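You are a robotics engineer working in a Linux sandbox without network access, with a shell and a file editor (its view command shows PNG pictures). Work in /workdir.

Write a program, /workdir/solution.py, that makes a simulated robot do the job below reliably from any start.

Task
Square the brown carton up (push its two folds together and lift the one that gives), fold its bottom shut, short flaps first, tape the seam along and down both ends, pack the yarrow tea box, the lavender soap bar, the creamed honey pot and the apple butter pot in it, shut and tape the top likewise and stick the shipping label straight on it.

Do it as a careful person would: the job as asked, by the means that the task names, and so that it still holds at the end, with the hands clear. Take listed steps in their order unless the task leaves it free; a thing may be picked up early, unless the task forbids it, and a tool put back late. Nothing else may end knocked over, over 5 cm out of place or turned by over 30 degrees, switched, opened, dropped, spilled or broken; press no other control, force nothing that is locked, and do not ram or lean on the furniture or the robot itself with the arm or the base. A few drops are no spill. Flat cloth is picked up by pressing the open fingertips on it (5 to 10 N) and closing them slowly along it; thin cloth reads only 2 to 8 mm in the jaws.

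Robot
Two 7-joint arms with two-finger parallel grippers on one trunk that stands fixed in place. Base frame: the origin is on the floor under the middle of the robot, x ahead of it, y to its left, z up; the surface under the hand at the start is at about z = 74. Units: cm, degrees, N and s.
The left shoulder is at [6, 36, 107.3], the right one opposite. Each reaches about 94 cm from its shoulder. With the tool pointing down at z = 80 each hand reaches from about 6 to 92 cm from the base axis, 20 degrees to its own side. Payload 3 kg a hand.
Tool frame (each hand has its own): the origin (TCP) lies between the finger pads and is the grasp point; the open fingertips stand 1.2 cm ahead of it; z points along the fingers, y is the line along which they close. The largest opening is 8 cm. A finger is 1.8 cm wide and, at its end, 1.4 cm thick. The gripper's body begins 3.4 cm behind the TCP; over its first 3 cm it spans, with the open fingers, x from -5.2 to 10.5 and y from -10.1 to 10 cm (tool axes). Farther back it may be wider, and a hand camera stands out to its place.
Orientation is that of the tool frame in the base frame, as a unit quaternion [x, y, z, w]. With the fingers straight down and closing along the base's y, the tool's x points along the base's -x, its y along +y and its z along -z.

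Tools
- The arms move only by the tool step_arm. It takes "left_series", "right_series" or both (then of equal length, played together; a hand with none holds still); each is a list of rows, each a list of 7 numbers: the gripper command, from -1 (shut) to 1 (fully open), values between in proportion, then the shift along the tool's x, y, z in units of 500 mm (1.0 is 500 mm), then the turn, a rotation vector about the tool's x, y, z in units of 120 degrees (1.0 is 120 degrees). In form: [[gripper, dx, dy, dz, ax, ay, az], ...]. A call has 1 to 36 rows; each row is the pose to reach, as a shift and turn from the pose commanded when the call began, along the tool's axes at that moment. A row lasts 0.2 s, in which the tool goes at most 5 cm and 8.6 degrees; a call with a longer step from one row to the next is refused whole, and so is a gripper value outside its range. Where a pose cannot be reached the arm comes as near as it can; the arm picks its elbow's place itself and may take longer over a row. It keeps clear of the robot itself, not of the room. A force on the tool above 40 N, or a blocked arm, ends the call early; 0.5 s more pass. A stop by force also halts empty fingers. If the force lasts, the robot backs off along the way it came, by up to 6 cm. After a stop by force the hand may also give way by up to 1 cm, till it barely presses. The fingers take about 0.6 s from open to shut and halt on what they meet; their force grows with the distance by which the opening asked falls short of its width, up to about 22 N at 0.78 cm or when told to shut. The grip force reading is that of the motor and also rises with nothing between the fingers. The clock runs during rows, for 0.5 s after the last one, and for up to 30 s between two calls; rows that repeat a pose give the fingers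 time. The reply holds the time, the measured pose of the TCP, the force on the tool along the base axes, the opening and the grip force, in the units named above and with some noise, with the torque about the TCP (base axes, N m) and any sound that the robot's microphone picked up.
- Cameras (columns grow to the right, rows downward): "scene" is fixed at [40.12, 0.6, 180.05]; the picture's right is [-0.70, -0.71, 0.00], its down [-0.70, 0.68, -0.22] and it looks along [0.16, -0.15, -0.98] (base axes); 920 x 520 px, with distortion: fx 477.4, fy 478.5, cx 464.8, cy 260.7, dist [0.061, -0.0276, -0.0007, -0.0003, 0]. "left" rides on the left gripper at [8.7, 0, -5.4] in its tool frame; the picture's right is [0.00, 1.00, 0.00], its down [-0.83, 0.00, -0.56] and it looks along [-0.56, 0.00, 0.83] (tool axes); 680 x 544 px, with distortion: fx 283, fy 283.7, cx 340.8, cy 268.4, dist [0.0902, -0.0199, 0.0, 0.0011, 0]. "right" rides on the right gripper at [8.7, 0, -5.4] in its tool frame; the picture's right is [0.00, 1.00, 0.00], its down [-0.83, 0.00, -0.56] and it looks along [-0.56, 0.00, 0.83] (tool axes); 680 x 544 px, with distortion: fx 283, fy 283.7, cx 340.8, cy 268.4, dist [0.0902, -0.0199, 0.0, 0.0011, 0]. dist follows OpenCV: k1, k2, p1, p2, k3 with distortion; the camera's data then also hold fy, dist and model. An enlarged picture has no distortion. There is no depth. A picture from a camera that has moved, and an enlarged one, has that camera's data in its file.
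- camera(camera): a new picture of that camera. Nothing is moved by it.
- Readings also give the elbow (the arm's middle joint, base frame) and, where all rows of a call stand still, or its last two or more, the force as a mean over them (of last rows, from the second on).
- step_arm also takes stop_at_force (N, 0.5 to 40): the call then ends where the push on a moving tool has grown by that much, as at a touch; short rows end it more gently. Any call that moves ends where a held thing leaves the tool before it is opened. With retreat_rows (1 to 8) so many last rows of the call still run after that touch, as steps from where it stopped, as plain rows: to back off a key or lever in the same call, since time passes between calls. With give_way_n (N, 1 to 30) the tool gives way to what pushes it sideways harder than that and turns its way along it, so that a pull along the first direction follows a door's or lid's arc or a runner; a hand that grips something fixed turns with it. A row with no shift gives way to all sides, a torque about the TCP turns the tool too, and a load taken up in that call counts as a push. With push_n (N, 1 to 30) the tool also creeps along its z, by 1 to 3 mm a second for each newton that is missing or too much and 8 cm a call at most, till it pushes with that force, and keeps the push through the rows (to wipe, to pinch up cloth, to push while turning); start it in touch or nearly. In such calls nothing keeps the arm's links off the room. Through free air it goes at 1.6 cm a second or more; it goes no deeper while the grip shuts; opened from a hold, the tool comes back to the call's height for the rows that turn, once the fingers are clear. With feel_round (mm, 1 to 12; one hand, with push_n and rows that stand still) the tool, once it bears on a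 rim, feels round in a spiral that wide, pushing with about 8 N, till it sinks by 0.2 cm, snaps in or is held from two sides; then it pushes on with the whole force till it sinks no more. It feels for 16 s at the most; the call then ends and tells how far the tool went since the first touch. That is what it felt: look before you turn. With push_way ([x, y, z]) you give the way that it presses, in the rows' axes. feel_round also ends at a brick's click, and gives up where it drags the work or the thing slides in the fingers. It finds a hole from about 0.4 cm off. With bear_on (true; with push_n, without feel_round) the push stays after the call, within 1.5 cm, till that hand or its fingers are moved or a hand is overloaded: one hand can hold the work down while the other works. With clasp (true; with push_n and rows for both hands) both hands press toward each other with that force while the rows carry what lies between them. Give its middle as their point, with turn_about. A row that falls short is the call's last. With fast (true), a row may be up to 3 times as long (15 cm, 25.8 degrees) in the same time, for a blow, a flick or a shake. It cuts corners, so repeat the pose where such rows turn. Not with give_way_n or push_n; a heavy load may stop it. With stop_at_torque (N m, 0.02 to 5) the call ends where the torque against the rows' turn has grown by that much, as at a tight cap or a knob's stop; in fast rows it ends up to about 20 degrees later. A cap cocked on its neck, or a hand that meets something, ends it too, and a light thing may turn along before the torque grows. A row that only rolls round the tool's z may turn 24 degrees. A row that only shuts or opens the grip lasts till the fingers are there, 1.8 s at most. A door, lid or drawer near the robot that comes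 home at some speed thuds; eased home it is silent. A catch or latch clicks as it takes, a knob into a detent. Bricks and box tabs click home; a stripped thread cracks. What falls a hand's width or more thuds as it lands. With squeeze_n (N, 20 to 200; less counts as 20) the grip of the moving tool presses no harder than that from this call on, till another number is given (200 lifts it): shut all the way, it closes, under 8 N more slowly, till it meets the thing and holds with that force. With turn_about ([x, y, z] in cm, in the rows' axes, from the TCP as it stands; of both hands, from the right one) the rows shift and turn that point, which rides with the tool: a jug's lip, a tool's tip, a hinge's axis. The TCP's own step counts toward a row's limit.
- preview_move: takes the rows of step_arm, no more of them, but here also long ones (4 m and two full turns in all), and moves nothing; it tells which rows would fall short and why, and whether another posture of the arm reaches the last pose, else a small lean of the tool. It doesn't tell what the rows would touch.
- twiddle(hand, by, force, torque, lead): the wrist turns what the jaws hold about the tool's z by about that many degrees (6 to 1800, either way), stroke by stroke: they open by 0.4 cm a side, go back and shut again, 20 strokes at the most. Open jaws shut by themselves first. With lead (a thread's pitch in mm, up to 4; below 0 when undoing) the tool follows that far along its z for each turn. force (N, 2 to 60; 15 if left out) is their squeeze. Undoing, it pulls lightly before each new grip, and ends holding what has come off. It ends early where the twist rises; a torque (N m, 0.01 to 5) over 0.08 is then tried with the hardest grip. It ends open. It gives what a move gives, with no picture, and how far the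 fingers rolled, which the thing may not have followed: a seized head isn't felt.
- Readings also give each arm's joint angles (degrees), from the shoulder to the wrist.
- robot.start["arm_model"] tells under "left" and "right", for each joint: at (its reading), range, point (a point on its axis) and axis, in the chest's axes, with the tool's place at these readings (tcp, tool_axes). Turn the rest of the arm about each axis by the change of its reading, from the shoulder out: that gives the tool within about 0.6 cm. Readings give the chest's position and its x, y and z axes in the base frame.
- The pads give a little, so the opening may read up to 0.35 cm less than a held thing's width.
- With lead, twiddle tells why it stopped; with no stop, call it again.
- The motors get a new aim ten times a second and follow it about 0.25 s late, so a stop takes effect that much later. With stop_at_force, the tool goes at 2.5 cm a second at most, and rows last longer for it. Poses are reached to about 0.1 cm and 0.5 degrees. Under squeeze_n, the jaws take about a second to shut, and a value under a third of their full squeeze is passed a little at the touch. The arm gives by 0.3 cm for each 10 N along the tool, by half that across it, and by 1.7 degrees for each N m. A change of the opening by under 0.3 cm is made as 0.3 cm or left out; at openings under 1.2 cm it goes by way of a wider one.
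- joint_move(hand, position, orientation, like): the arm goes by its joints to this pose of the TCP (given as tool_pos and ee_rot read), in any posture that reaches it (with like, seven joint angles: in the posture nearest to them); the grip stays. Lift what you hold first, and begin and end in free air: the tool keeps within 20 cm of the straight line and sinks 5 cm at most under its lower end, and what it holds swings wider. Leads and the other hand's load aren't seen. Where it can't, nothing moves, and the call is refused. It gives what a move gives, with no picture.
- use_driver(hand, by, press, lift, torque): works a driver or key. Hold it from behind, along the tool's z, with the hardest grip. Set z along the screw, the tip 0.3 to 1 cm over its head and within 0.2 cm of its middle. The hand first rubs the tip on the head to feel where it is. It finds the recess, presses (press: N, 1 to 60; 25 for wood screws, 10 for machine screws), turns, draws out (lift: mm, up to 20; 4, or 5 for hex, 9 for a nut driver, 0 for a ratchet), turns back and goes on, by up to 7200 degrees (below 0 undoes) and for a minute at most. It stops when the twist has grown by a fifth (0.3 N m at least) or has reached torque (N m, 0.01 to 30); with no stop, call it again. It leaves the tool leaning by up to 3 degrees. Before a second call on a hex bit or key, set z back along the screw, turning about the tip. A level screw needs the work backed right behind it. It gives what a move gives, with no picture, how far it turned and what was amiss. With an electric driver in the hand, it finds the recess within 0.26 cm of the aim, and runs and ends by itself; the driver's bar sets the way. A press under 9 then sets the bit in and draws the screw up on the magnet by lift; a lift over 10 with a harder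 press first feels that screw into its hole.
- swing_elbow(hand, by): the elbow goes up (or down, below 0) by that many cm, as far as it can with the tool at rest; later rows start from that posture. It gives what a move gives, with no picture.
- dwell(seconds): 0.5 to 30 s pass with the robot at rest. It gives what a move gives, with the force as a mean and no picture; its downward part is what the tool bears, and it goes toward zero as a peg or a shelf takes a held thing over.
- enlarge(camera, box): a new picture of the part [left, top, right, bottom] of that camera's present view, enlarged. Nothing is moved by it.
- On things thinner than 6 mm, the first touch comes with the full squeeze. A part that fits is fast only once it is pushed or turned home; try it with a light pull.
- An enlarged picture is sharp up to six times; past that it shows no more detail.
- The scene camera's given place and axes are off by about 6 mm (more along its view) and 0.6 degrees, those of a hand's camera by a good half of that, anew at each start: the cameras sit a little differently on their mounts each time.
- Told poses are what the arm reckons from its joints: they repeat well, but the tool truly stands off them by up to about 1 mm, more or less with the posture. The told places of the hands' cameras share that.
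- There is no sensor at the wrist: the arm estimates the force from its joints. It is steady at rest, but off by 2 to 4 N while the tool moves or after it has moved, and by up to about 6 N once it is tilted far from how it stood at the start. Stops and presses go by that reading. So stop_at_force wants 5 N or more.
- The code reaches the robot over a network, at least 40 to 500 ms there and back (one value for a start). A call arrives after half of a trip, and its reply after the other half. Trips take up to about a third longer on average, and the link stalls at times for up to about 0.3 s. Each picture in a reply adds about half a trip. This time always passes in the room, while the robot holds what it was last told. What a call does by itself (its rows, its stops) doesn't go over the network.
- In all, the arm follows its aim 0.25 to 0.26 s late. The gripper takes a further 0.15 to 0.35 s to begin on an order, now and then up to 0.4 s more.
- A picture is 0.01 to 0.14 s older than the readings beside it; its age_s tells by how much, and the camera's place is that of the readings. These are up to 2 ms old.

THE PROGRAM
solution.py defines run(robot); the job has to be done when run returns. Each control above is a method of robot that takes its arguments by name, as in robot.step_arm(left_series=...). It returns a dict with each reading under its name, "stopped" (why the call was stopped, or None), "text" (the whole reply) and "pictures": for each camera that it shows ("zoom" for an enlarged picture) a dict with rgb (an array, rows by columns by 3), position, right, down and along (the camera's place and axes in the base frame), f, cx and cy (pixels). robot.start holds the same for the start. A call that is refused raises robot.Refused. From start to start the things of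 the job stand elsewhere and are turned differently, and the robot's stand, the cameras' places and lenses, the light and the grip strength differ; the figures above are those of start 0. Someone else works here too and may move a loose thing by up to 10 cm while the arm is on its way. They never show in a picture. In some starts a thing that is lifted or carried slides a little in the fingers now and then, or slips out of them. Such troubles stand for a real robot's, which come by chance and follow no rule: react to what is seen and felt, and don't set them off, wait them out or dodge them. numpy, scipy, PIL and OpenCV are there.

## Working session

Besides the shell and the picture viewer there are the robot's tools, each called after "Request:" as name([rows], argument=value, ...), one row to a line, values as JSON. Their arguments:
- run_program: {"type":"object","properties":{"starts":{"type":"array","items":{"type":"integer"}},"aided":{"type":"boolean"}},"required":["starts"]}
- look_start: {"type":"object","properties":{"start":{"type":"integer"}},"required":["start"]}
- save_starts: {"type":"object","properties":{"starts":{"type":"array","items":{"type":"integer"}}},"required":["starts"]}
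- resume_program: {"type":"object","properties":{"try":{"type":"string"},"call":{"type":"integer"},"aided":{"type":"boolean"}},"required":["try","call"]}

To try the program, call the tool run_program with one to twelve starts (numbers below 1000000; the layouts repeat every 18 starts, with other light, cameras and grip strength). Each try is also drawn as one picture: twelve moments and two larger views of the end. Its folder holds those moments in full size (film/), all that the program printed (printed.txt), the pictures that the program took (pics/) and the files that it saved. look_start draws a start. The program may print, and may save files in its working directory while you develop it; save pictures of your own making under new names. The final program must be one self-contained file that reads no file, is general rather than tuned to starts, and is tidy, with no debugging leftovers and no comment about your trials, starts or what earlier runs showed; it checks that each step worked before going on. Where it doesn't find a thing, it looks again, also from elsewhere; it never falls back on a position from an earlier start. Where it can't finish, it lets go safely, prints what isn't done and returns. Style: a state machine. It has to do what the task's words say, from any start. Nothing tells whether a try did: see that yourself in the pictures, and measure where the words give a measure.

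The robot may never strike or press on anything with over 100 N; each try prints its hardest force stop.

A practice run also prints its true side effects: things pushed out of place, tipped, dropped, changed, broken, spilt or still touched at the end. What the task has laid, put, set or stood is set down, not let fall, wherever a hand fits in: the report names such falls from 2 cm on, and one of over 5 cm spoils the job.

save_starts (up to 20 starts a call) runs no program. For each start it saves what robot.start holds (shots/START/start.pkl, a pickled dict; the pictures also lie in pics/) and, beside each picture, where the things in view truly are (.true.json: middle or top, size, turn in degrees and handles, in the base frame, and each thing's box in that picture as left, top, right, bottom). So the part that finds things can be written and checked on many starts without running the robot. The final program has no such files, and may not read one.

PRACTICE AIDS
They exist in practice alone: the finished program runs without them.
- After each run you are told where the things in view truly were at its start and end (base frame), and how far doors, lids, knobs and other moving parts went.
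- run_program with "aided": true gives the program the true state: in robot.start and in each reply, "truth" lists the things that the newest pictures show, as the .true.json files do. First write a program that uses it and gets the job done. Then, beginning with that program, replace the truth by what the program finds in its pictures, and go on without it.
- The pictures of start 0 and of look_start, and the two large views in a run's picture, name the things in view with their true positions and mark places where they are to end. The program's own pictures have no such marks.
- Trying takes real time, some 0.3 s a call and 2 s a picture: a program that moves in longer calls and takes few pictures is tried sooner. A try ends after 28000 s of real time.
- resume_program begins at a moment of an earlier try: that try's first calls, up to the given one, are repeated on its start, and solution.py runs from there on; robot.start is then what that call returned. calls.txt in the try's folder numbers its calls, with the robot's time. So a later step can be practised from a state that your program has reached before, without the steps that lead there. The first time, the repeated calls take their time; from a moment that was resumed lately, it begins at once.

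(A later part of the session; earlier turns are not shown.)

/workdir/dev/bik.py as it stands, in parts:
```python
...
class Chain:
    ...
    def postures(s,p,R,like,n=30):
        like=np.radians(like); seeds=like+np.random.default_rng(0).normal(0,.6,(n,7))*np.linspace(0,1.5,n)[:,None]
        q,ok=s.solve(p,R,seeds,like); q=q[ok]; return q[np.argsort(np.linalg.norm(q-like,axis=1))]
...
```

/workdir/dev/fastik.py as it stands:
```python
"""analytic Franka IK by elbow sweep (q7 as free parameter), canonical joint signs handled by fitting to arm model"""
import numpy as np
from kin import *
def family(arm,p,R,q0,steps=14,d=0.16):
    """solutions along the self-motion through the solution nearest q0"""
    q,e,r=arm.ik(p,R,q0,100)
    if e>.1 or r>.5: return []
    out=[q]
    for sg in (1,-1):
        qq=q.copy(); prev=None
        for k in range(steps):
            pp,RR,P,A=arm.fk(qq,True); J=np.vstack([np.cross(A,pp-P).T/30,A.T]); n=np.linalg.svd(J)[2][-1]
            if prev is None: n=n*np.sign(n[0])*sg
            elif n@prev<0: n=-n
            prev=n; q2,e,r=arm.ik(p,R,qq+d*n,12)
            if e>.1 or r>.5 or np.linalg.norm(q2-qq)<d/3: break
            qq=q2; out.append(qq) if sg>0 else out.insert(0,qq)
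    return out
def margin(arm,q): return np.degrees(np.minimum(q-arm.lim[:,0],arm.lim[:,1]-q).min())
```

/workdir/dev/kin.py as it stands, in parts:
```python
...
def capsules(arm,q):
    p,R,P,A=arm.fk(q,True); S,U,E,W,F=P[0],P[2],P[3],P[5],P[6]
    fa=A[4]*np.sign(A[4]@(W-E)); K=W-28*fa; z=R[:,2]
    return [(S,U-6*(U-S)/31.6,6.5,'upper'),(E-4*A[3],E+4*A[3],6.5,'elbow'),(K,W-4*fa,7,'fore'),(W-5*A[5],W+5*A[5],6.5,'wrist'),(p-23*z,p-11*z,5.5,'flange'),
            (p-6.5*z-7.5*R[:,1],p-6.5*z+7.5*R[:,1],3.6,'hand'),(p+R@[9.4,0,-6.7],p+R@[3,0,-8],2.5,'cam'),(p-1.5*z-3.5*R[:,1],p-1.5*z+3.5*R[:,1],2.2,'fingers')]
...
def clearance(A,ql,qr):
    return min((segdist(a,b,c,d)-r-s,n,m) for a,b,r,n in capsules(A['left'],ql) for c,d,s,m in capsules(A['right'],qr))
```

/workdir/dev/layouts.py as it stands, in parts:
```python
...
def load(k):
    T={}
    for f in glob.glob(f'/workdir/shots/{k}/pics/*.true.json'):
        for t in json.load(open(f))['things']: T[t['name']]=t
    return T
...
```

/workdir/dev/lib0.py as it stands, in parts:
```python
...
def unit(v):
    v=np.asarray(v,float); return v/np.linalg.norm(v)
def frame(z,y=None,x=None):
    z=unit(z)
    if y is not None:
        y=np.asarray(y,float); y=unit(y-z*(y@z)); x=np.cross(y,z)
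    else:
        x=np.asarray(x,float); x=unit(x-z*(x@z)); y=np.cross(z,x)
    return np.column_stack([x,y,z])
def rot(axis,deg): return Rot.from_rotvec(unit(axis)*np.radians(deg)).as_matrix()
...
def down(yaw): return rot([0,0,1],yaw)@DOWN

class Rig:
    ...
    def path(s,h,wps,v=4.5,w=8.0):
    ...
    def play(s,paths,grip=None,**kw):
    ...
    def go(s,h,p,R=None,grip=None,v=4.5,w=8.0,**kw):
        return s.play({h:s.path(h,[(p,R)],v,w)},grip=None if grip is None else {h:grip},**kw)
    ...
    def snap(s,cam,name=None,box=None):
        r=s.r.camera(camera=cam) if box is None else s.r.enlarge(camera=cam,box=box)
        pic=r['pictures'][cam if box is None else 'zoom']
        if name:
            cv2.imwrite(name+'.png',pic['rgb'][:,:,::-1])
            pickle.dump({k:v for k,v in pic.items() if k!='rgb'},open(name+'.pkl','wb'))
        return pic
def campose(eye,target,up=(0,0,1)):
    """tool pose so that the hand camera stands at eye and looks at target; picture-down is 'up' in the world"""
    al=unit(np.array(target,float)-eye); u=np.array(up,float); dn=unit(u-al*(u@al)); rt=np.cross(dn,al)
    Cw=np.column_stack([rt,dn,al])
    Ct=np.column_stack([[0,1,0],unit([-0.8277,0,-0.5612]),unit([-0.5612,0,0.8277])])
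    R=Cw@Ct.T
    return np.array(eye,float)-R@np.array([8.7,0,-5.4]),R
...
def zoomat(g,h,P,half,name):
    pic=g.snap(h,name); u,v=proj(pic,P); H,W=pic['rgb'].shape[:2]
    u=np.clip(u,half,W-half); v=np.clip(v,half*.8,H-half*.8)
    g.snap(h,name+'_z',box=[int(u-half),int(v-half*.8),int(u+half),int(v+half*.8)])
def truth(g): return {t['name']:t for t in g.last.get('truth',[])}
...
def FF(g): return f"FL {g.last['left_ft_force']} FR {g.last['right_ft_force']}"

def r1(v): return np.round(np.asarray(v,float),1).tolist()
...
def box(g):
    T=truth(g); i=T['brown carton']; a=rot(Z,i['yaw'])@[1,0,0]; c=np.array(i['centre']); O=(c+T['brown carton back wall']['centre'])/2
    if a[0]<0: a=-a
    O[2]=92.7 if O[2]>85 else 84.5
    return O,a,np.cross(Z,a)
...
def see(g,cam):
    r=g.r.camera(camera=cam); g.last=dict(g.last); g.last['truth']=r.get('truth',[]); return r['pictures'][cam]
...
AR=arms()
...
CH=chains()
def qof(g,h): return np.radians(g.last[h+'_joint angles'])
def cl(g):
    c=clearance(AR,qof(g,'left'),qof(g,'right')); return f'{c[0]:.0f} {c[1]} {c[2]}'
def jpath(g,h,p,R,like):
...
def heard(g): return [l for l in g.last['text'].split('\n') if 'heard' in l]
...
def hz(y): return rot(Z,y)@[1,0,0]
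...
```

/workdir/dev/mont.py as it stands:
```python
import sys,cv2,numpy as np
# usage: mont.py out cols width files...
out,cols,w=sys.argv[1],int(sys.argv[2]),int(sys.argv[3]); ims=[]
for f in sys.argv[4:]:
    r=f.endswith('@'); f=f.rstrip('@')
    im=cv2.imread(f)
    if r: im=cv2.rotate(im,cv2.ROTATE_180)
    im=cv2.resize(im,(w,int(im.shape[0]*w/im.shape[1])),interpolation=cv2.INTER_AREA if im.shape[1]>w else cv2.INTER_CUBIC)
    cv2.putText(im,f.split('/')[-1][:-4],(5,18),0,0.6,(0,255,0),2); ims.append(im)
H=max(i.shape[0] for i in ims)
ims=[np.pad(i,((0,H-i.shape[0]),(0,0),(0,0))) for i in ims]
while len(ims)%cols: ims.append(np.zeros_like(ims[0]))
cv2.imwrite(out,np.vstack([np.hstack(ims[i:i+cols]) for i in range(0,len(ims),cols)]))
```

View /tmp/m.png

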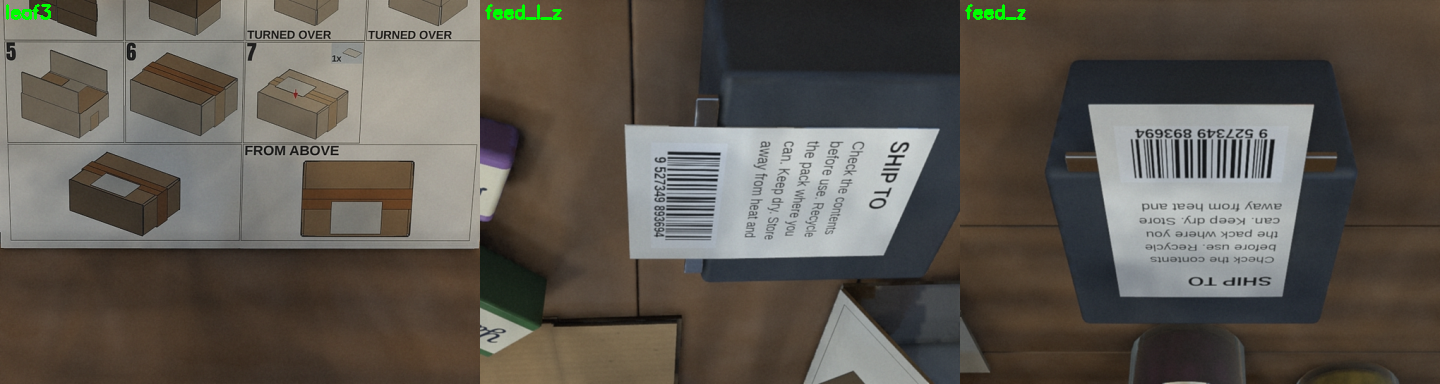

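```bash
cd /workdir; cat > solution.py <<'E'
import sys; sys.path.insert(0,'/workdir/dev')
from lib0 import *
def run(robot):
    g=Rig(robot); g.go('left',[66,14,108],down(0)@rot([0,1,0],20)); see(g,'left'); L=truth(g)['shipping label']; print(L)
    c=np.array(L['centre']); d=hz(L['yaw']+90); l=np.cross(Z,d); E=c-5.7*d
    p=np.radians(38); R=frame(d*np.cos(p)-Z*np.sin(p),x=l); P=E+1.6*d-1.2*R[:,2]
    jpath(g,'left',P-8*R[:,2]+3*Z,R,[10,20,-10,130,0,120,-90]); g.go('left',P-4*d,grip=-0.3)
    jpath(g,'right',*campose(E-20*l+8*Z-3*d,E-2*d,up=(0,0,-1)),[20,40,20,90,0,90,60])
    def tell(tag,Pt=None):
        if Pt is not None: zoomat(g,'right',Pt,130,tag)
        print(tag,FF(g),g.last['left_width'],heard(g),{k:v for k,v in truth(g).get('shipping label',{}).items() if k!='name'},cl(g))
    g.go('left',P,v=1); tell('a',E)
    g.play({'left':[g.cmd['left']]*2},grip={'left':-1}); tell('b',E)
    for k,(u,h) in enumerate(((1,1),(2,3),(3,6),(5,10))):
        g.go('left',P-u*d+h*Z,v=.5); tell(f'c{k}',E+h*Z/2)
    g.snap('left','l0')
E
```

```text
(no output)
```

Request:
resume_program(try="runs/045_start11", call=361, aided=true)

```text
start 11: the program crashed; ended at 728 s after 5 calls; force stops 0; side effects: none; picture: runs/046_start11/film.png
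truly, at the start (base frame, cm): brown carton middle [58.7, -9.7, 74.2], turned -85.0 degrees; yarrow tea box middle [61.8, 33.3, 75.8], turned 178.0 degrees; brown carton inside top [54.3, -10.1, 82.8], turned -85.0 degrees; lavender soap bar middle [71.1, 12.4, 75.3], turned 124.0 degrees; creamed honey pot middle [52.0, 14.6, 76.0], turned 72.0 degrees; apple butter pot middle [50.4, 30.9, 76.0], turned 98.0 degrees; shipping label middle [85.3, 16.8, 81.5], turned -74.0 degrees; brown carton back wall middle [60.1, -26.7, 75.2], turned to 178.0 degrees (shut 90.0, open 0.0); brown carton left wall middle [58.4, -6.2, 74.9], turned to 2.0 degrees (shut 90.0, open 0.0); brown carton back top flap middle [69.4, -25.9, 75.2], turned to 0.0 degrees (shut 90.0, open 0.0); brown carton front top flap middle [68.1, -9.0, 74.2], turned to 0.0 degrees (shut 90.0, open 0.0); brown carton back bottom flap middle [50.7, -27.4, 75.2], turned to 0.0 degrees (shut 90.0, open 0.0); brown carton left top flap middle [67.4, -5.5, 74.9], turned to 0.0 degrees (shut 90.0, open 0.0); brown carton right wall middle [60.4, -30.2, 74.5], turned to 2.0 degrees (shut 90.0, open 0.0); brown carton front bottom flap middle [49.4, -10.5, 74.2], turned to 0.0 degrees (shut 90.0, open 0.0); brown carton left bottom flap middle [49.5, -7.0, 74.9], turned to 0.0 degrees (shut 90.0, open 0.0)
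truly, at the end (base frame, cm): brown carton middle [52.0, -13.0, 79.2], turned 19.0 degrees; shipping label middle [85.3, 16.9, 81.5], turned -75.0 degrees; label feeder middle [87.8, 17.5, 77.7], turned -74.0 degrees; jar of damsons middle [102.0, 22.0, 82.2], turned -95.0 degrees; red tape gun middle [65.7, -54.3, 76.9], turned 10.0 degrees; carton leaflet middle [92.3, -14.6, 87.3], turned -84.0 degrees; brown carton right wall middle [66.7, -17.0, 79.2], turned to 87.8 degrees (shut 90.0, open 0.0); brown carton right top flap middle [62.6, -18.5, 83.9], turned to 90.2 degrees (shut 90.0, open 0.0); jar of chowchow middle [108.0, 35.0, 82.2], turned -104.0 degrees; brown carton front top flap middle [53.4, -17.0, 84.3], turned to 90.3 degrees (shut 90.0, open 0.0); brown carton back top flap middle [56.9, -25.0, 84.3], turned to 90.1 degrees (shut 90.0, open 0.0); brown carton back wall middle [58.4, -29.1, 79.2], turned to 92.2 degrees (shut 90.0, open 0.0); brown carton left top flap middle [47.7, -23.5, 83.9], turned to 90.0 degrees (shut 90.0, open 0.0); brown carton back bottom flap middle [56.9, -25.0, 74.2], turned to 90.0 degrees (shut 90.0, open 0.0)
truly, parts that move: brown carton back wall turns from 90 (shut) to 0 (open) degrees: 178 at the start, 92.2 to 178 on the way, 92.2 at the end; brown carton left wall turns from 90 (shut) to 0 (open) degrees: 2 at the start, 2 to 87.8 on the way, 87.8 at the end; brown carton back top flap turns from 90 (shut) to 0 (open) degrees: 0 at the start, 0 to 90.3 on the way, 90.1 at the end; brown carton front top flap turns from 90 (shut) to 0 (open) degrees: 0 at the start, 0 to 90.3 on the way, 90.3 at the end; brown carton back bottom flap turns from 90 (shut) to 0 (open) degrees: 0 at the start, 0 to 90 on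 the way, 90 at the end; brown carton left top flap turns from 90 (shut) to 0 (open) degrees: 0 at the start, 0 to 90.2 on the way, 90 at the end; brown carton right wall turns from 90 (shut) to 0 (open) degrees: 2 at the start, 2 to 87.8 on the way, 87.8 at the end; brown carton front bottom flap turns from 90 (shut) to 0 (open) degrees: 0 at the start, 0 to 0 on the way, 0 at the end
{'name': 'shipping label', 'centre': [85.3, 16.9, 81.5], 'size': [7.6, 11.4, 0.0], 'yaw': -75.0, 'tilt': 0, 'foot_top_z': [81.5, 81.6]}
jpath 2 [72, 57, -53, 112, 29, -5, -57] qL [72, 57, -53, 112, 27, -6, -55] qR [-18, 3, -4, 119, 11, 46, -39] 33 elbow upper
Traceback (most recent call last):
  File "solution.py", line 8, in run
    jpath(g,'right',*campose(E-20*l+8*Z-3*d,E-2*d,up=(0,0,-1)),[20,40,20,90,0,90,60])
    ~~~~~^^^^^^^^^^^^^^^^^^^^^^^^^^^^^^^^^^^^^^^^^^^^^^^^^^^^^^^^^^^^^^^^^^^^^^^^^^^^
  File "/workdir/dev/lib0.py", line 137, in jpath
    arm=AR[h]; q1=CH[h].postures(np.asarray(p,float),R,like)[0]; q0=qof(g,h)
                  ~~~~~~~~~~~~~~~~~~~~~~~~~~~~~~~~~~~~~~~~~~^^^
IndexError: index 0 is out of bounds for axis 0 with size 0
```

```bash
cd /workdir/runs/046_start11; python3 ../../dev/mont.py /tmp/m.png 4 380 a_z.png b_z.png c0_z.png c1_z.png c2_z.png c3_z.png c3.png l0.png
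```

```text
[ WARN:0@0.012] global loadsave.cpp:275 findDecoder imread_('a_z.png'): can't open/read file: check file path/integrity
Traceback (most recent call last):
  File "/workdir/runs/046_start11/../../dev/mont.py", line 8, in <module>
    im=cv2.resize(im,(w,int(im.shape[0]*w/im.shape[1])),interpolation=cv2.INTER_AREA if im.shape[1]>w else cv2.INTER_CUBIC)
                            ^^^^^^^^
AttributeError: 'NoneType' object has no attribute 'shape'
```

View /tmp/m.png

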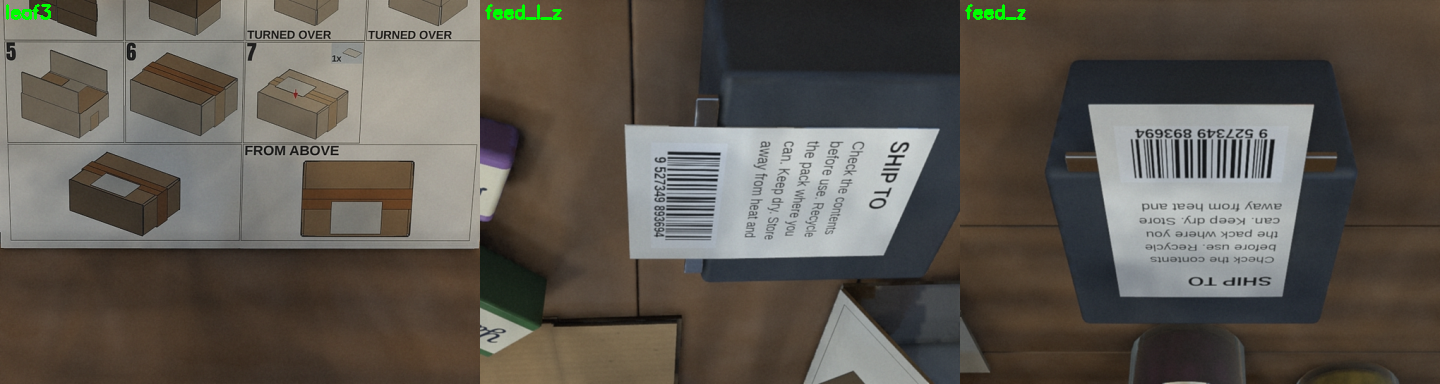

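```bash
cd /workdir; cat >> dev/lib0.py <<'E'
def viewpose(g,h,eye,target):
    o='left' if h=='right' else 'right'; best=None
    for k in range(0,360,30):
        al=unit(target-eye); u=rot(al,k)@unit(np.cross(al,[.3,.2,1])); p,R=campose(eye,target,u)
        for q in CH[h].postures(p,R,np.degrees(qof(g,h)),12)[:3]:
            c=clearance(AR,*((qof(g,o),q) if h=='right' else (q,qof(g,o))))[0]
            low=min(min(A_[2],B_[2])-r for A_,B_,r,n in capsules(AR[h],q)[1:])
            s=min(c,8)+min(low-86,4)*2-np.linalg.norm(q-qof(g,h))
            if best is None or s>best[0]: best=(s,p,R,np.degrees(q),c,low)
    print('view',r1(best[4]),r1(best[5])); jpath(g,h,*best[1:4])
E
sed -i "s/jpath(g,'right',\*campose(E-20.*/viewpose(g,'right',E-24*l+12*Z-6*d,E-2*d)/; s/\[10,20,-10,130,0,120,-90\]/[20,20,0,120,0,0,-70]/" solution.py; rm -f /tmp/m.png
```

```text
(no output)
```

Request:
resume_program(try="runs/045_start11", call=361, aided=true)

```text
start 11: the program ran to its end; ended at 747 s after 25 calls; force stops 0; side effects: order label is still touched; picture: runs/047_start11/film.png
truly, at the start (base frame, cm): brown carton middle [58.7, -9.7, 74.2], turned -85.0 degrees; yarrow tea box middle [61.8, 33.3, 75.8], turned 178.0 degrees; brown carton inside top [54.3, -10.1, 82.8], turned -85.0 degrees; lavender soap bar middle [71.1, 12.4, 75.3], turned 124.0 degrees; creamed honey pot middle [52.0, 14.6, 76.0], turned 72.0 degrees; apple butter pot middle [50.4, 30.9, 76.0], turned 98.0 degrees; shipping label middle [85.3, 16.8, 81.5], turned -74.0 degrees; brown carton back wall middle [60.1, -26.7, 75.2], turned to 178.0 degrees (shut 90.0, open 0.0); brown carton left wall middle [58.4, -6.2, 74.9], turned to 2.0 degrees (shut 90.0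, open 0.0); brown carton back top flap middle [69.4, -25.9, 75.2], turned to 0.0 degrees (shut 90.0, open 0.0); brown carton front top flap middle [68.1, -9.0, 74.2], turned to 0.0 degrees (shut 90.0, open 0.0); brown carton back bottom flap middle [50.7, -27.4, 75.2], turned to 0.0 degrees (shut 90.0, open 0.0); brown carton left top flap middle [67.4, -5.5, 74.9], turned to 0.0 degrees (shut 90.0, open 0.0); brown carton right wall middle [60.4, -30.2, 74.5], turned to 2.0 degrees (shut 90.0, open 0.0); brown carton front bottom flap middle [49.4, -10.5, 74.2], turned to 0.0 degrees (shut 90.0, open 0.0); brown carton left bottom flap middle [49.5, -7.0, 74.9], turned to 0.0 degrees (shut 90.0, open 0.0)
truly, at the end (base frame, cm): brown carton middle [52.0, -13.0, 79.2], turned 19.0 degrees; shipping label middle [79.3, 15.3, 88.3], turned -74.0 degrees; label feeder middle [87.8, 17.5, 77.7], turned -74.0 degrees; carton leaflet middle [92.3, -14.6, 87.3], turned -84.0 degrees; brown carton right wall middle [66.7, -17.0, 79.2], turned to 87.8 degrees (shut 90.0, open 0.0); brown carton right top flap middle [62.6, -18.5, 83.9], turned to 90.2 degrees (shut 90.0, open 0.0); jar of damsons middle [102.0, 22.0, 82.2], turned -95.0 degrees; brown carton front top flap middle [53.4, -17.0, 84.3], turned to 90.3 degrees (shut 90.0, open 0.0); brown carton back top flap middle [56.9, -25.0, 84.3], turned to 90.1 degrees (shut 90.0, open 0.0); brown carton back wall middle [58.4, -29.1, 79.2], turned to 92.2 degrees (shut 90.0, open 0.0); jar of chowchow middle [108.0, 35.0, 82.2], turned -104.0 degrees; brown carton left top flap middle [47.7, -23.5, 83.9], turned to 90.0 degrees (shut 90.0, open 0.0)
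truly, parts that move: brown carton back wall turns from 90 (shut) to 0 (open) degrees: 178 at the start, 92.2 to 178 on the way, 92.2 at the end; brown carton left wall turns from 90 (shut) to 0 (open) degrees: 2 at the start, 2 to 87.8 on the way, 87.8 at the end; brown carton back top flap turns from 90 (shut) to 0 (open) degrees: 0 at the start, 0 to 90.1 on the way, 90.1 at the end; brown carton front top flap turns from 90 (shut) to 0 (open) degrees: 0 at the start, 0 to 90.3 on the way, 90.3 at the end; brown carton back bottom flap turns from 90 (shut) to 0 (open) degrees: 0 at the start, 0 to 90 on the way, 90 at the end; brown carton left top flap turns from 90 (shut) to 0 (open) degrees: 0 at the start, 0 to 90 on the way, 90 at the end; brown carton right wall turns from 90 (shut) to 0 (open) degrees: 2 at the start, 2 to 87.8 on the way, 87.8 at the end; brown carton front bottom flap turns from 90 (shut) to 0 (open) degrees: 0 at the start, 0 to 0 on the way, 0 at the end
{'name': 'shipping label', 'centre': [85.3, 16.9, 81.5], 'size': [7.6, 11.4, 0.0], 'yaw': -75.0, 'tilt': 0, 'foot_top_z': [81.5, 81.6]}
jpath 2 [71, 56, -54, 113, 19, -6, -48] qL [71, 56, -54, 113, 17, -6, -46] qR [-18, 3, -4, 119, 11, 46, -39] 33 elbow upper
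view 7.5 91.5
jpath 1 [6, 53, 25, 69, 10, 46, -90] qL [64, 67, -48, 104, 18, -9, -42] qR [5, 54, 27, 69, 8, 46, -89] 8 flange fingers
a FL [-2.3, 2.1, 2.1] FR [0.5, -0.3, 0.2] 2.72 [] {'centre': [85.3, 16.9, 81.5], 'size': [7.6, 11.4, 0.0], 'yaw': -75.0, 'tilt': 0, 'foot_top_z': [81.5, 81.6]} 7 flange fingers
b FL [1.5, 4.5, 16.5] FR [0.5, 0.8, -1.6] 0.13 [] {'centre': [85.6, 16.9, 82.5], 'size': [7.6, 11.4, 0.0], 'yaw': -75.0, 'tilt': 0, 'foot_top_z': [81.5, 83.5]} 7 flange fingers
c0 FL [1.2, 3.2, 7.1] FR [-1.1, 1.1, -2.0] 0.04 [] {'centre': [84.0, 16.5, 83.8], 'size': [7.6, 11.4, 0.0], 'yaw': -74.0, 'tilt': 38, 'foot_top_z': [81.5, 86.0]} 7 flange fingers
c1 FL [-0.2, 2.4, 1.4] FR [-0.5, 1.0, -1.9] 0.04 [] {'centre': [83.5, 16.4, 83.5], 'size': [7.6, 11.4, 0.0], 'yaw': -74.0, 'tilt': 18, 'foot_top_z': [81.5, 85.4]} 7 flange fingers
c2 FL [-0.8, 2.2, 1.9] FR [-0.7, 1.0, -1.4] 0.04 [] {'centre': [81.9, 15.9, 84.9], 'size': [7.6, 11.4, 0.0], 'yaw': -74.0, 'tilt': 38, 'foot_top_z': [81.5, 88.4]} 7 flange fingers
c3 FL [-0.7, 2.6, 1.7] FR [-0.6, 1.1, -1.2] 0.04 [] {'centre': [79.3, 15.3, 88.3], 'size': [7.6, 11.4, 0.0], 'yaw': -74.0, 'tilt': 49, 'foot_top_z': [84.1, 92.4]} 7 flange hand
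```

```bash
cd /workdir/runs/047_start11; python3 ../../dev/mont.py /tmp/m.png 4 380 a_z.png b_z.png c0_z.png c1_z.png c2_z.png c3_z.png c3.png l0.png
```

```text
(no output)
```

View /tmp/m.png

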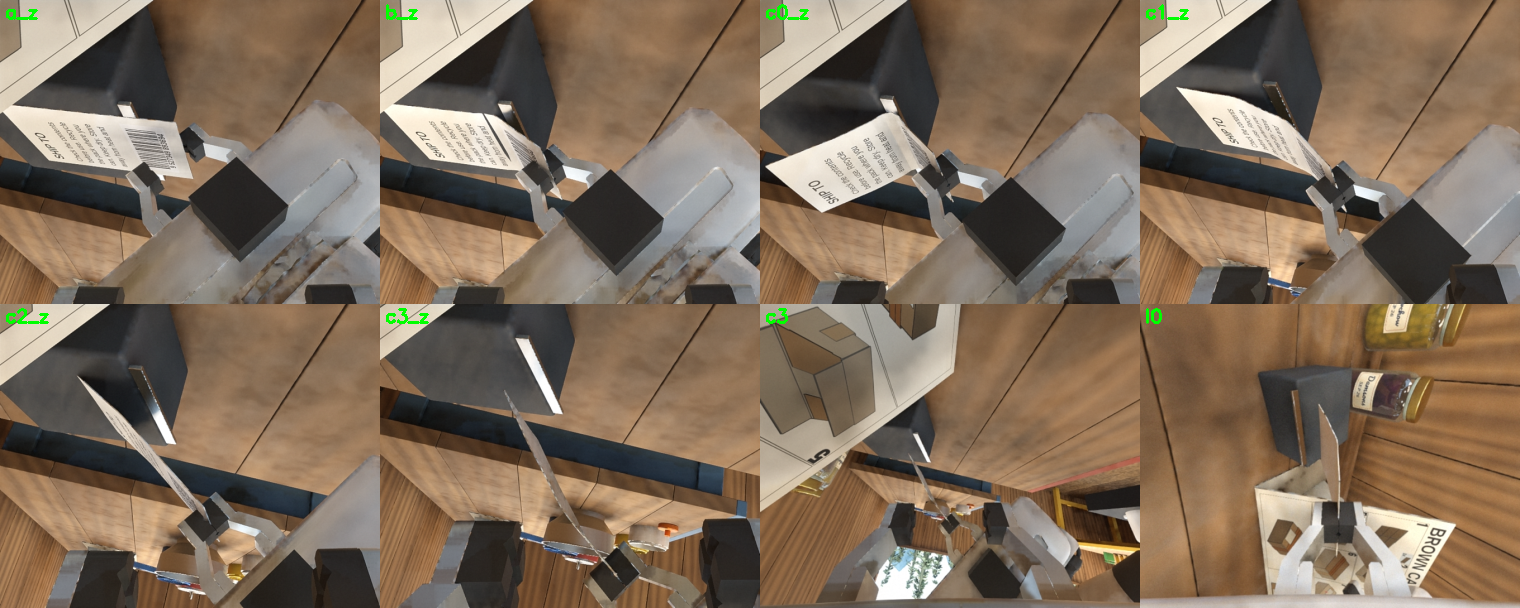

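```bash
cd /workdir
tail -1 runs/047_start11/calls.txt; cat > solution.py <<'E'
import sys; sys.path.insert(0,'/workdir/dev')
from lib0 import *
def run(robot):
    g=Rig(robot); g.grip['left']=-1; g.go('right',[50,-45,108]); see(g,'scene'); O,a,b=box(g); a=hz(19); b=np.cross(Z,a); T=np.array([55.2,-21.05,84.5])+4.4*b
    def pose(s,h,p):
        p=np.radians(p); R=frame(a*np.cos(p)-Z*np.sin(p),x=b); return T+s*a+h*Z-1.2*R[:,2],R
    def tell(tag,look=True):
        if look: zoomat(g,'right',T,110,tag); see(g,'right')
        print(tag,FF(g),g.last['left_width'],heard(g),{k:v for k,v in truth(g).get('shipping label',{}).items() if k not in('name','size')},cl(g))
    g.go('left',g.cmd['left'][0]+[-8,0,8]); jpath(g,'left',*pose(-1,14,40),[20,30,0,110,0,10,-60])
    viewpose(g,'right',T-24*b+9*Z+4*a,T+1.5*Z); tell('a')
    for k,(s,h,p) in enumerate(((-.3,7.6,40),(-1.8,5.6,47),(-2.9,3.2,54),(-3.5,1.4,60),(-3.5,.9,60))):
        g.go('left',*pose(s,h,p),v=.7,w=3); tell(f'b{k}')
    g.play({'left':[g.cmd['left']]*3},grip={'left':-.75}); tell('c')
    g.go('left',*pose(-5,1.2,60),v=.4); tell('d'); g.go('left',*pose(-8,3,60),v=.5); tell('e'); g.go('left',*pose(-8,8,60)); tell('f')
E
```

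```text
386 746.5 s camera
```

Request:
resume_program(try="runs/047_start11", call=386, aided=true)

```text
start 11: the program ran to its end; ended at 783 s after 45 calls; force stops 0; side effects: none; picture: runs/048_start11/film.png
truly, at the start (base frame, cm): brown carton middle [58.7, -9.7, 74.2], turned -85.0 degrees; yarrow tea box middle [61.8, 33.3, 75.8], turned 178.0 degrees; brown carton inside top [54.3, -10.1, 82.8], turned -85.0 degrees; lavender soap bar middle [71.1, 12.4, 75.3], turned 124.0 degrees; creamed honey pot middle [52.0, 14.6, 76.0], turned 72.0 degrees; apple butter pot middle [50.4, 30.9, 76.0], turned 98.0 degrees; shipping label middle [85.3, 16.8, 81.5], turned -74.0 degrees; brown carton back wall middle [60.1, -26.7, 75.2], turned to 178.0 degrees (shut 90.0, open 0.0); brown carton left wall middle [58.4, -6.2, 74.9], turned to 2.0 degrees (shut 90.0, open 0.0); brown carton back top flap middle [69.4, -25.9, 75.2], turned to 0.0 degrees (shut 90.0, open 0.0); brown carton front top flap middle [68.1, -9.0, 74.2], turned to 0.0 degrees (shut 90.0, open 0.0); brown carton back bottom flap middle [50.7, -27.4, 75.2], turned to 0.0 degrees (shut 90.0, open 0.0); brown carton left top flap middle [67.4, -5.5, 74.9], turned to 0.0 degrees (shut 90.0, open 0.0); brown carton right wall middle [60.4, -30.2, 74.5], turned to 2.0 degrees (shut 90.0, open 0.0); brown carton front bottom flap middle [49.4, -10.5, 74.2], turned to 0.0 degrees (shut 90.0, open 0.0); brown carton left bottom flap middle [49.5, -7.0, 74.9], turned to 0.0 degrees (shut 90.0, open 0.0)
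truly, at the end (base frame, cm): brown carton middle [53.3, -14.3, 79.2], turned 14.0 degrees; shipping label middle [54.3, -16.7, 84.5], turned -70.0 degrees; brown carton left top flap middle [48.1, -24.4, 83.9], turned to 90.0 degrees (shut 90.0, open 0.0); brown carton back top flap middle [57.1, -26.8, 84.3], turned to 90.0 degrees (shut 90.0, open 0.0); brown carton front top flap middle [54.4, -18.5, 84.3], turned to 90.2 degrees (shut 90.0, open 0.0); brown carton right top flap middle [63.4, -20.8, 83.9], turned to 90.0 degrees (shut 90.0, open 0.0); brown carton left wall middle [44.0, -25.6, 79.2], turned to 87.8 degrees (shut 90.0, open 0.0); brown carton back wall middle [58.2, -30.9, 79.2], turned to 92.2 degrees (shut 90.0, open 0.0); brown carton right wall middle [67.6, -19.6, 79.2], turned to 87.8 degrees (shut 90.0, open 0.0); red tape gun middle [65.7, -54.3, 76.9], turned 10.0 degrees; carton leaflet middle [92.3, -14.6, 87.3], turned -84.0 degrees
truly, parts that move: brown carton back wall turns from 90 (shut) to 0 (open) degrees: 178 at the start, 92.2 to 178 on the way, 92.2 at the end; brown carton left wall turns from 90 (shut) to 0 (open) degrees: 2 at the start, 2 to 87.8 on the way, 87.8 at the end; brown carton back top flap turns from 90 (shut) to 0 (open) degrees: 0 at the start, 0 to 90.1 on the way, 90 at the end; brown carton front top flap turns from 90 (shut) to 0 (open) degrees: 0 at the start, 0 to 90.3 on the way, 90.2 at the end; brown carton back bottom flap turns from 90 (shut) to 0 (open) degrees: 0 at the start, 0 to 90 on the way, 90 at the end; brown carton left top flap turns from 90 (shut) to 0 (open) degrees: 0 at the start, 0 to 90 on the way, 90 at the end; brown carton right wall turns from 90 (shut) to 0 (open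) degrees: 2 at the start, 2 to 87.8 on the way, 87.8 at the end; brown carton front bottom flap turns from 90 (shut) to 0 (open) degrees: 0 at the start, 0 to 0 on the way, 0 at the end
jpath 2 [72, 30, -15, 97, -53, 55, 20] qL [72, 30, -17, 97, -52, 55, 20] qR [-43, -14, 19, 132, 35, 74, -143] 18 flange fore
view 10.6 91.6
jpath 1 [-28, 19, 26, 116, 30, 66, -145] qL [72, 30, -17, 97, -52, 55, 20] qR [-30, 20, 28, 116, 30, 66, -144] 11 flange fore
a FL [-0.8, 1.8, 2.2] FR [-1.6, 0.5, -1.7] 0.02 [] {'centre': [55.7, -16.1, 94.7], 'yaw': -72.0, 'tilt': 51, 'foot_top_z': [90.4, 99.0]} 11 flange fore
b0 FL [-1.6, 1.8, 3.6] FR [-1.4, 0.9, -1.4] 0.02 [] {'centre': [56.7, -15.8, 88.5], 'yaw': -72.0, 'tilt': 47, 'foot_top_z': [84.5, 92.5]} 11 flange fingers
b1 FL [0.3, 2.6, 2.6] FR [-1.3, 1.0, -1.4] 0.02 [] {'centre': [56.0, -16.0, 87.6], 'yaw': -71.0, 'tilt': 32, 'foot_top_z': [84.5, 90.6]} 10 hand fingers
b2 FL [1.2, 2.2, 2.7] FR [-1.4, 1.1, -1.3] 0.02 [] {'centre': [55.3, -16.2, 86.3], 'yaw': -71.0, 'tilt': 7, 'foot_top_z': [84.5, 88.2]} 10 hand fingers
b3 FL [-4.8, 6.0, 12.2] FR [-0.8, 1.2, -1.2] 0.29 [] {'centre': [54.8, -16.5, 85.6], 'yaw': -71.0, 'tilt': 0, 'foot_top_z': [84.4, 86.8]} 9 hand fingers
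b4 FL [-6.3, 3.1, 13.2] FR [-0.8, 1.2, -1.4] 0.38 [] {'centre': [54.8, -16.6, 85.4], 'yaw': -71.0, 'tilt': 0, 'foot_top_z': [84.4, 86.4]} 9 hand fingers
c FL [-1.7, 1.7, 1.6] FR [-0.7, 1.2, -1.6] 0.99 [] {'centre': [54.6, -16.6, 85.5], 'yaw': -70.0, 'tilt': 0, 'foot_top_z': [84.5, 86.6]} 9 hand fingers
d FL [-0.6, 2.6, 2.0] FR [-0.5, 1.6, -1.2] 0.99 [] {'centre': [54.3, -16.7, 84.5], 'yaw': -70.0, 'tilt': 0, 'foot_top_z': [84.5, 84.5]} 10 hand fingers
e FL [0.7, 2.3, 2.0] FR [-0.4, 1.5, -1.5] 0.99 [] {'centre': [54.3, -16.7, 84.5], 'yaw': -70.0, 'tilt': 0, 'foot_top_z': [84.5, 84.5]} 11 hand fingers
f FL [-0.7, 0.0, 0.8] FR [-0.4, 1.5, -1.6] 0.99 [] {'centre': [54.3, -16.7, 84.5], 'yaw': -70.0, 'tilt': 0, 'foot_top_z': [84.5, 84.5]} 11 flange fore
```

```bash
cd /workdir/runs/048_start11; rm /tmp/m.png; python3 ../../dev/mont.py /tmp/m.png 5 310 a_z.png b?_z.png c_z.png d_z.png e_z.png f_z.png
```

```text
(no output)
```

View /tmp/m.png

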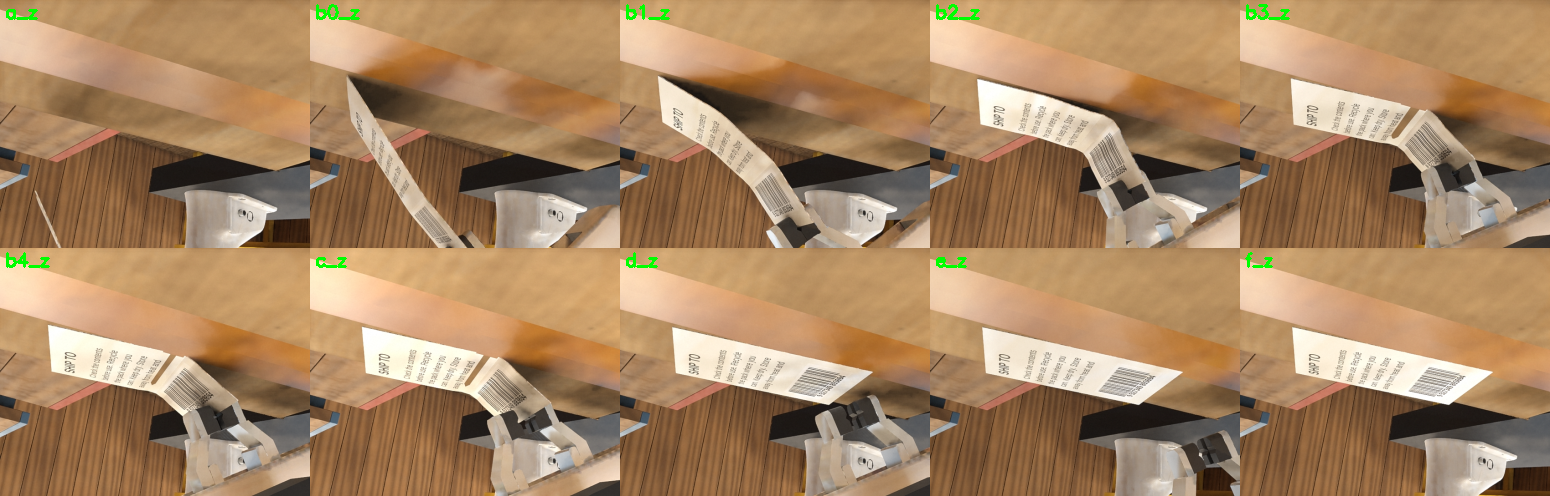

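```bash
cd /workdir/runs/048_start11; ls film | tr '\n' ' '; rm /tmp/m.png; python3 ../../dev/mont.py /tmp/m.png 3 480 a.png b2.png f.png film/04*.png film/06*.png film/08*.png
```

```text
00_719s.png 01_719s.png 02_719s.png 03_750s.png 04_750s.png 05_750s.png 06_750s.png 07_750s.png 08_750s.png 09_783s.png 10_783s.png 11_783s.png 
```

View /tmp/m.png

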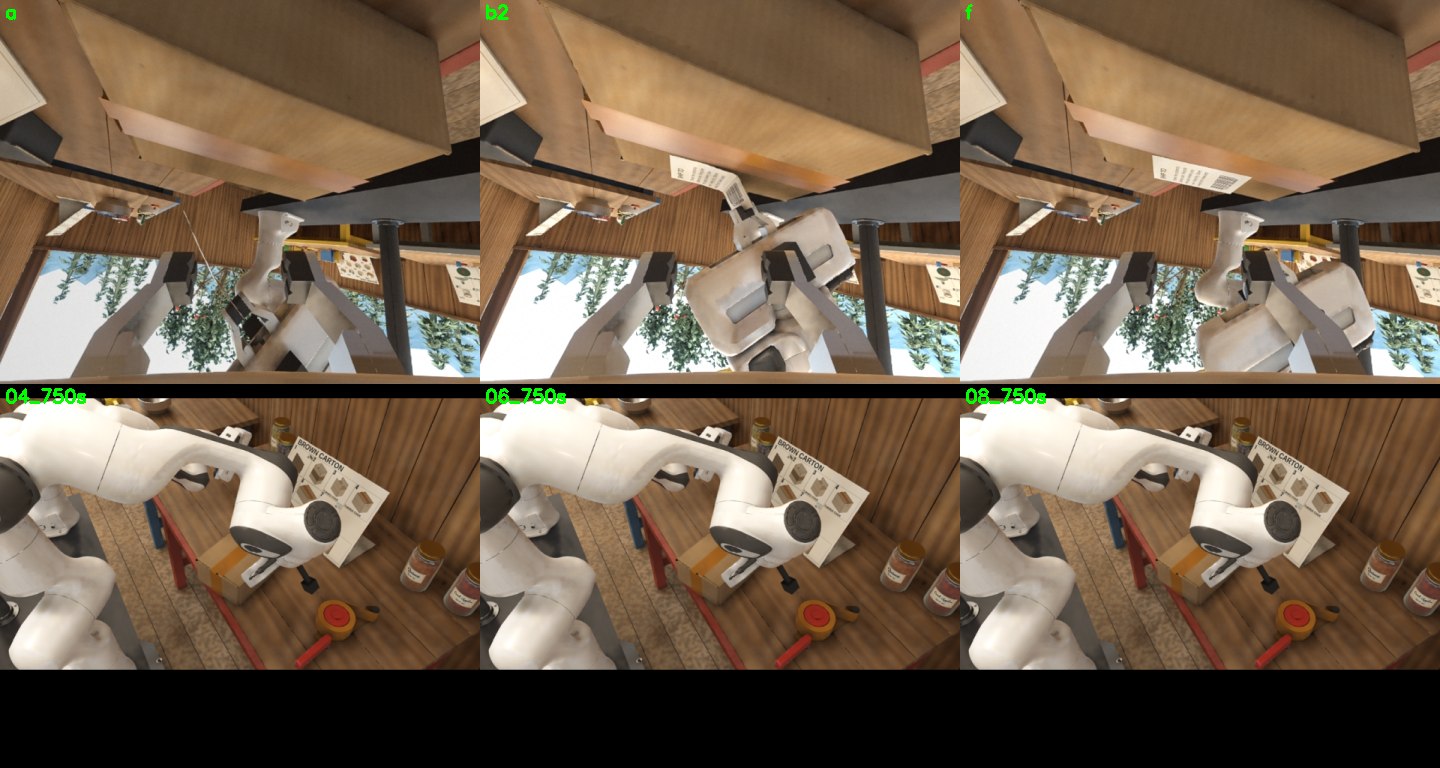

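```bash
cd /workdir/runs/048_start11; python3 - <<'E'
import cv2,numpy as np
ims={n:cv2.imread(n+'.png',0).astype('f4') for n in 'a b0 b1 b2 b3 b4 c d e f'.split()}
T=ims['a'][170:240,600:660]
for n,im in ims.items():
    r=cv2.matchTemplate(im,T,cv2.TM_CCOEFF_NORMED); print(n,cv2.minMaxLoc(r)[3],end='; ')
E
rm /tmp/m.png; python3 ../../dev/mont.py /tmp/m.png 2 680 b3.png b4.png
```

```text
a (600, 170); b0 (600, 170); b1 (600, 170); b2 (601, 170); b3 (606, 169); b4 (607, 168); c (613, 167); d (612, 167); e (612, 167); f (612, 167); 
```

View /tmp/m.png

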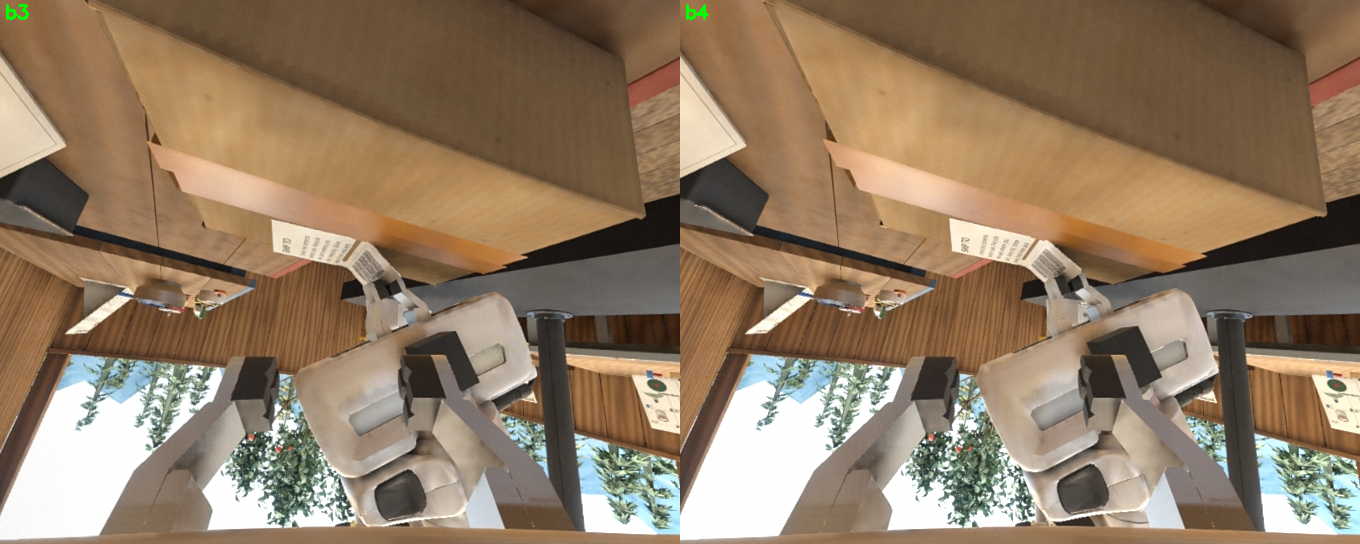

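```bash
cd /workdir
python3 - <<'E'
import sys; sys.path.insert(0,'dev')
from layouts import load
import numpy as np
for k in range(18):
    T=load(k); s=f"{k:2d} c{T['brown carton']['centre'][:2]}{T['brown carton']['yaw']:.0f} "
    for n in('yarrow tea box','lavender soap bar','creamed honey pot','apple butter pot','shipping label'):
        if n in T:
            c=T[n]['centre']; s+=f"| {n.split()[1][:3]} {c[0]:.0f},{c[1]:.0f}"+(f" y{T[n]['yaw']%180:.0f}" if 'pot' not in n else '')+f" d{np.hypot(c[0]-6,c[1]-36):.0f} "
        else: s+='| ? '
    if 'red tape gun' in T: s+=f"gun {T['red tape gun']['centre'][:2]}"
    print(s)
E
for k in 0 1 2 3 4 5; do python3 -c "
import json; T=json.load(open('/workdir/runs/008_start$k/truth.json')); print($k,[(n,T[n]['centre'],T[n]['yaw'],T[n]['size']) for n in T if 'gun' in n or 'leaf' in n])"; done
```

```text
 0 c[56.9, -22.1]-96 | tea 64,-1 y56 d69 | soa 62,12 y108 d61 | hon 53,21 d49 | but 45,-4 d56 | lab 77,5 y123 d77 
 1 c[51.5, -18.8]-82 | tea 70,-7 y137 d77 | soa 58,16 y132 d55 | hon 47,6 d50 | but 44,19 d42 | lab 75,19 y121 d71 
 2 c[55.7, -20.6]-87 | tea 55,6 y154 d58 | soa 75,-8 y135 d82 | hon 45,19 d43 | but 55,25 d50 | lab 74,12 y88 d72 
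 3 c[56.2, -19.3]-70 | tea 56,-0 y16 d62 | soa 64,24 y140 d59 | hon 46,2 d52 | but 49,23 d45 | lab 70,5 y116 d71 
 4 c[51.6, -9.9]-91 | tea 57,13 y143 d56 | soa 57,30 y18 d52 | hon 68,10 d67 | but 43,14 d43 | lab 72,26 y68 d67 
 5 c[71.5, -13.3]-92 | tea 65,7 y42 d66 | soa 78,8 y158 d77 | hon 60,16 d57 | but 67,19 d64 | lab 89,9 y82 d87 
 6 c[58.3, -18.2]-88 | tea 66,0 y160 d70 | soa 66,21 y51 d62 | hon 61,10 d61 | but 51,17 d49 | lab 81,8 y84 d80 
 7 c[61.9, -14.5]-79 | tea 61,4 y162 d63 | soa 54,20 y29 d51 | hon 50,10 d52 | but 72,7 d73 | lab 82,20 y83 d78 
 8 c[56.8, -24.2]-90 | tea 57,-6 y133 d66 | soa 57,4 y158 d60 | hon 40,3 d47 | but 58,21 d54 | lab 73,8 y90 d73 
 9 c[64.8, -23.2]-110 | tea 56,25 y164 d51 | soa 51,3 y53 d56 | hon 62,10 d62 | but 68,19 d64 | lab 78,6 y88 d78 
10 c[51.9, -9.3]-76 | tea 67,28 y173 d61 | soa 58,18 y15 d55 | hon 44,12 d46 | but 46,28 d41 | lab 77,21 y88 d73 
11 c[58.7, -9.7]-85 | tea 62,33 y178 d56 | soa 71,12 y124 d69 | hon 52,15 d51 | but 50,31 d45 | lab 85,17 y106 d82 
12 c[56.0, -21.5]-90 | tea 62,-0 y110 d66 | soa 62,12 y166 d61 | hon 52,20 d49 | but 45,0 d53 | lab 73,8 y90 d73 
13 c[59.0, -11.0]-104 | tea 61,12 y104 d60 | soa 62,26 y85 d56 | hon 47,29 d41 | but 48,10 d49 | lab 73,18 y90 d69 
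14 c[66.5, -24.7]-113 | tea 66,-2 y39 d71 | soa 79,-4 y75 d83 | hon 56,11 d56 | but 53,1 d59 | lab 76,12 y97 d74 
15 c[64.6, -17.6]-88 | tea 79,-0 y59 d81 | soa 90,-5 y96 d93 | hon 69,6 d69 | but 64,22 d59 | lab 84,13 y104 d81 
16 c[55.4, -15.6]-78 | tea 64,16 y102 d61 | soa 54,30 y110 d48 | hon 52,16 d50 | but 48,5 d52 | lab 83,18 y119 d79 
17 c[55.4, -20.5]-72 | tea 55,3 y146 d59 | soa 53,15 y149 d51 | hon 38,7 d43 | but 53,25 d48 | lab 74,13 y59 d71 
0 [('red tape gun', [60.4, -69.6, 76.9], 10.0, [30.7, 12.5, 5.8]), ('carton leaflet', [91.2, -30.1, 87.3], -98.0, [42.0, 19.3, 26.5])]
1 [('red tape gun', [60.4, -59.6, 76.9], 10.0, [30.7, 12.5, 5.8]), ('carton leaflet', [91.0, -26.4, 87.3], -93.0, [42.0, 19.3, 26.5])]
2 [('red tape gun', [60.4, -69.6, 76.9], 10.0, [30.7, 12.5, 5.8])]
3 [('red tape gun', [60.4, -64.6, 76.9], 10.0, [30.7, 12.5, 5.8])]
4 [('red tape gun', [60.4, -59.6, 76.9], 10.0, [30.7, 12.5, 5.8]), ('carton leaflet', [82.0, -25.4, 87.3], -105.0, [42.0, 19.3, 26.5])]
5 [('red tape gun', [75.4, -64.6, 76.9], 10.0, [30.7, 12.5, 5.8])]
```

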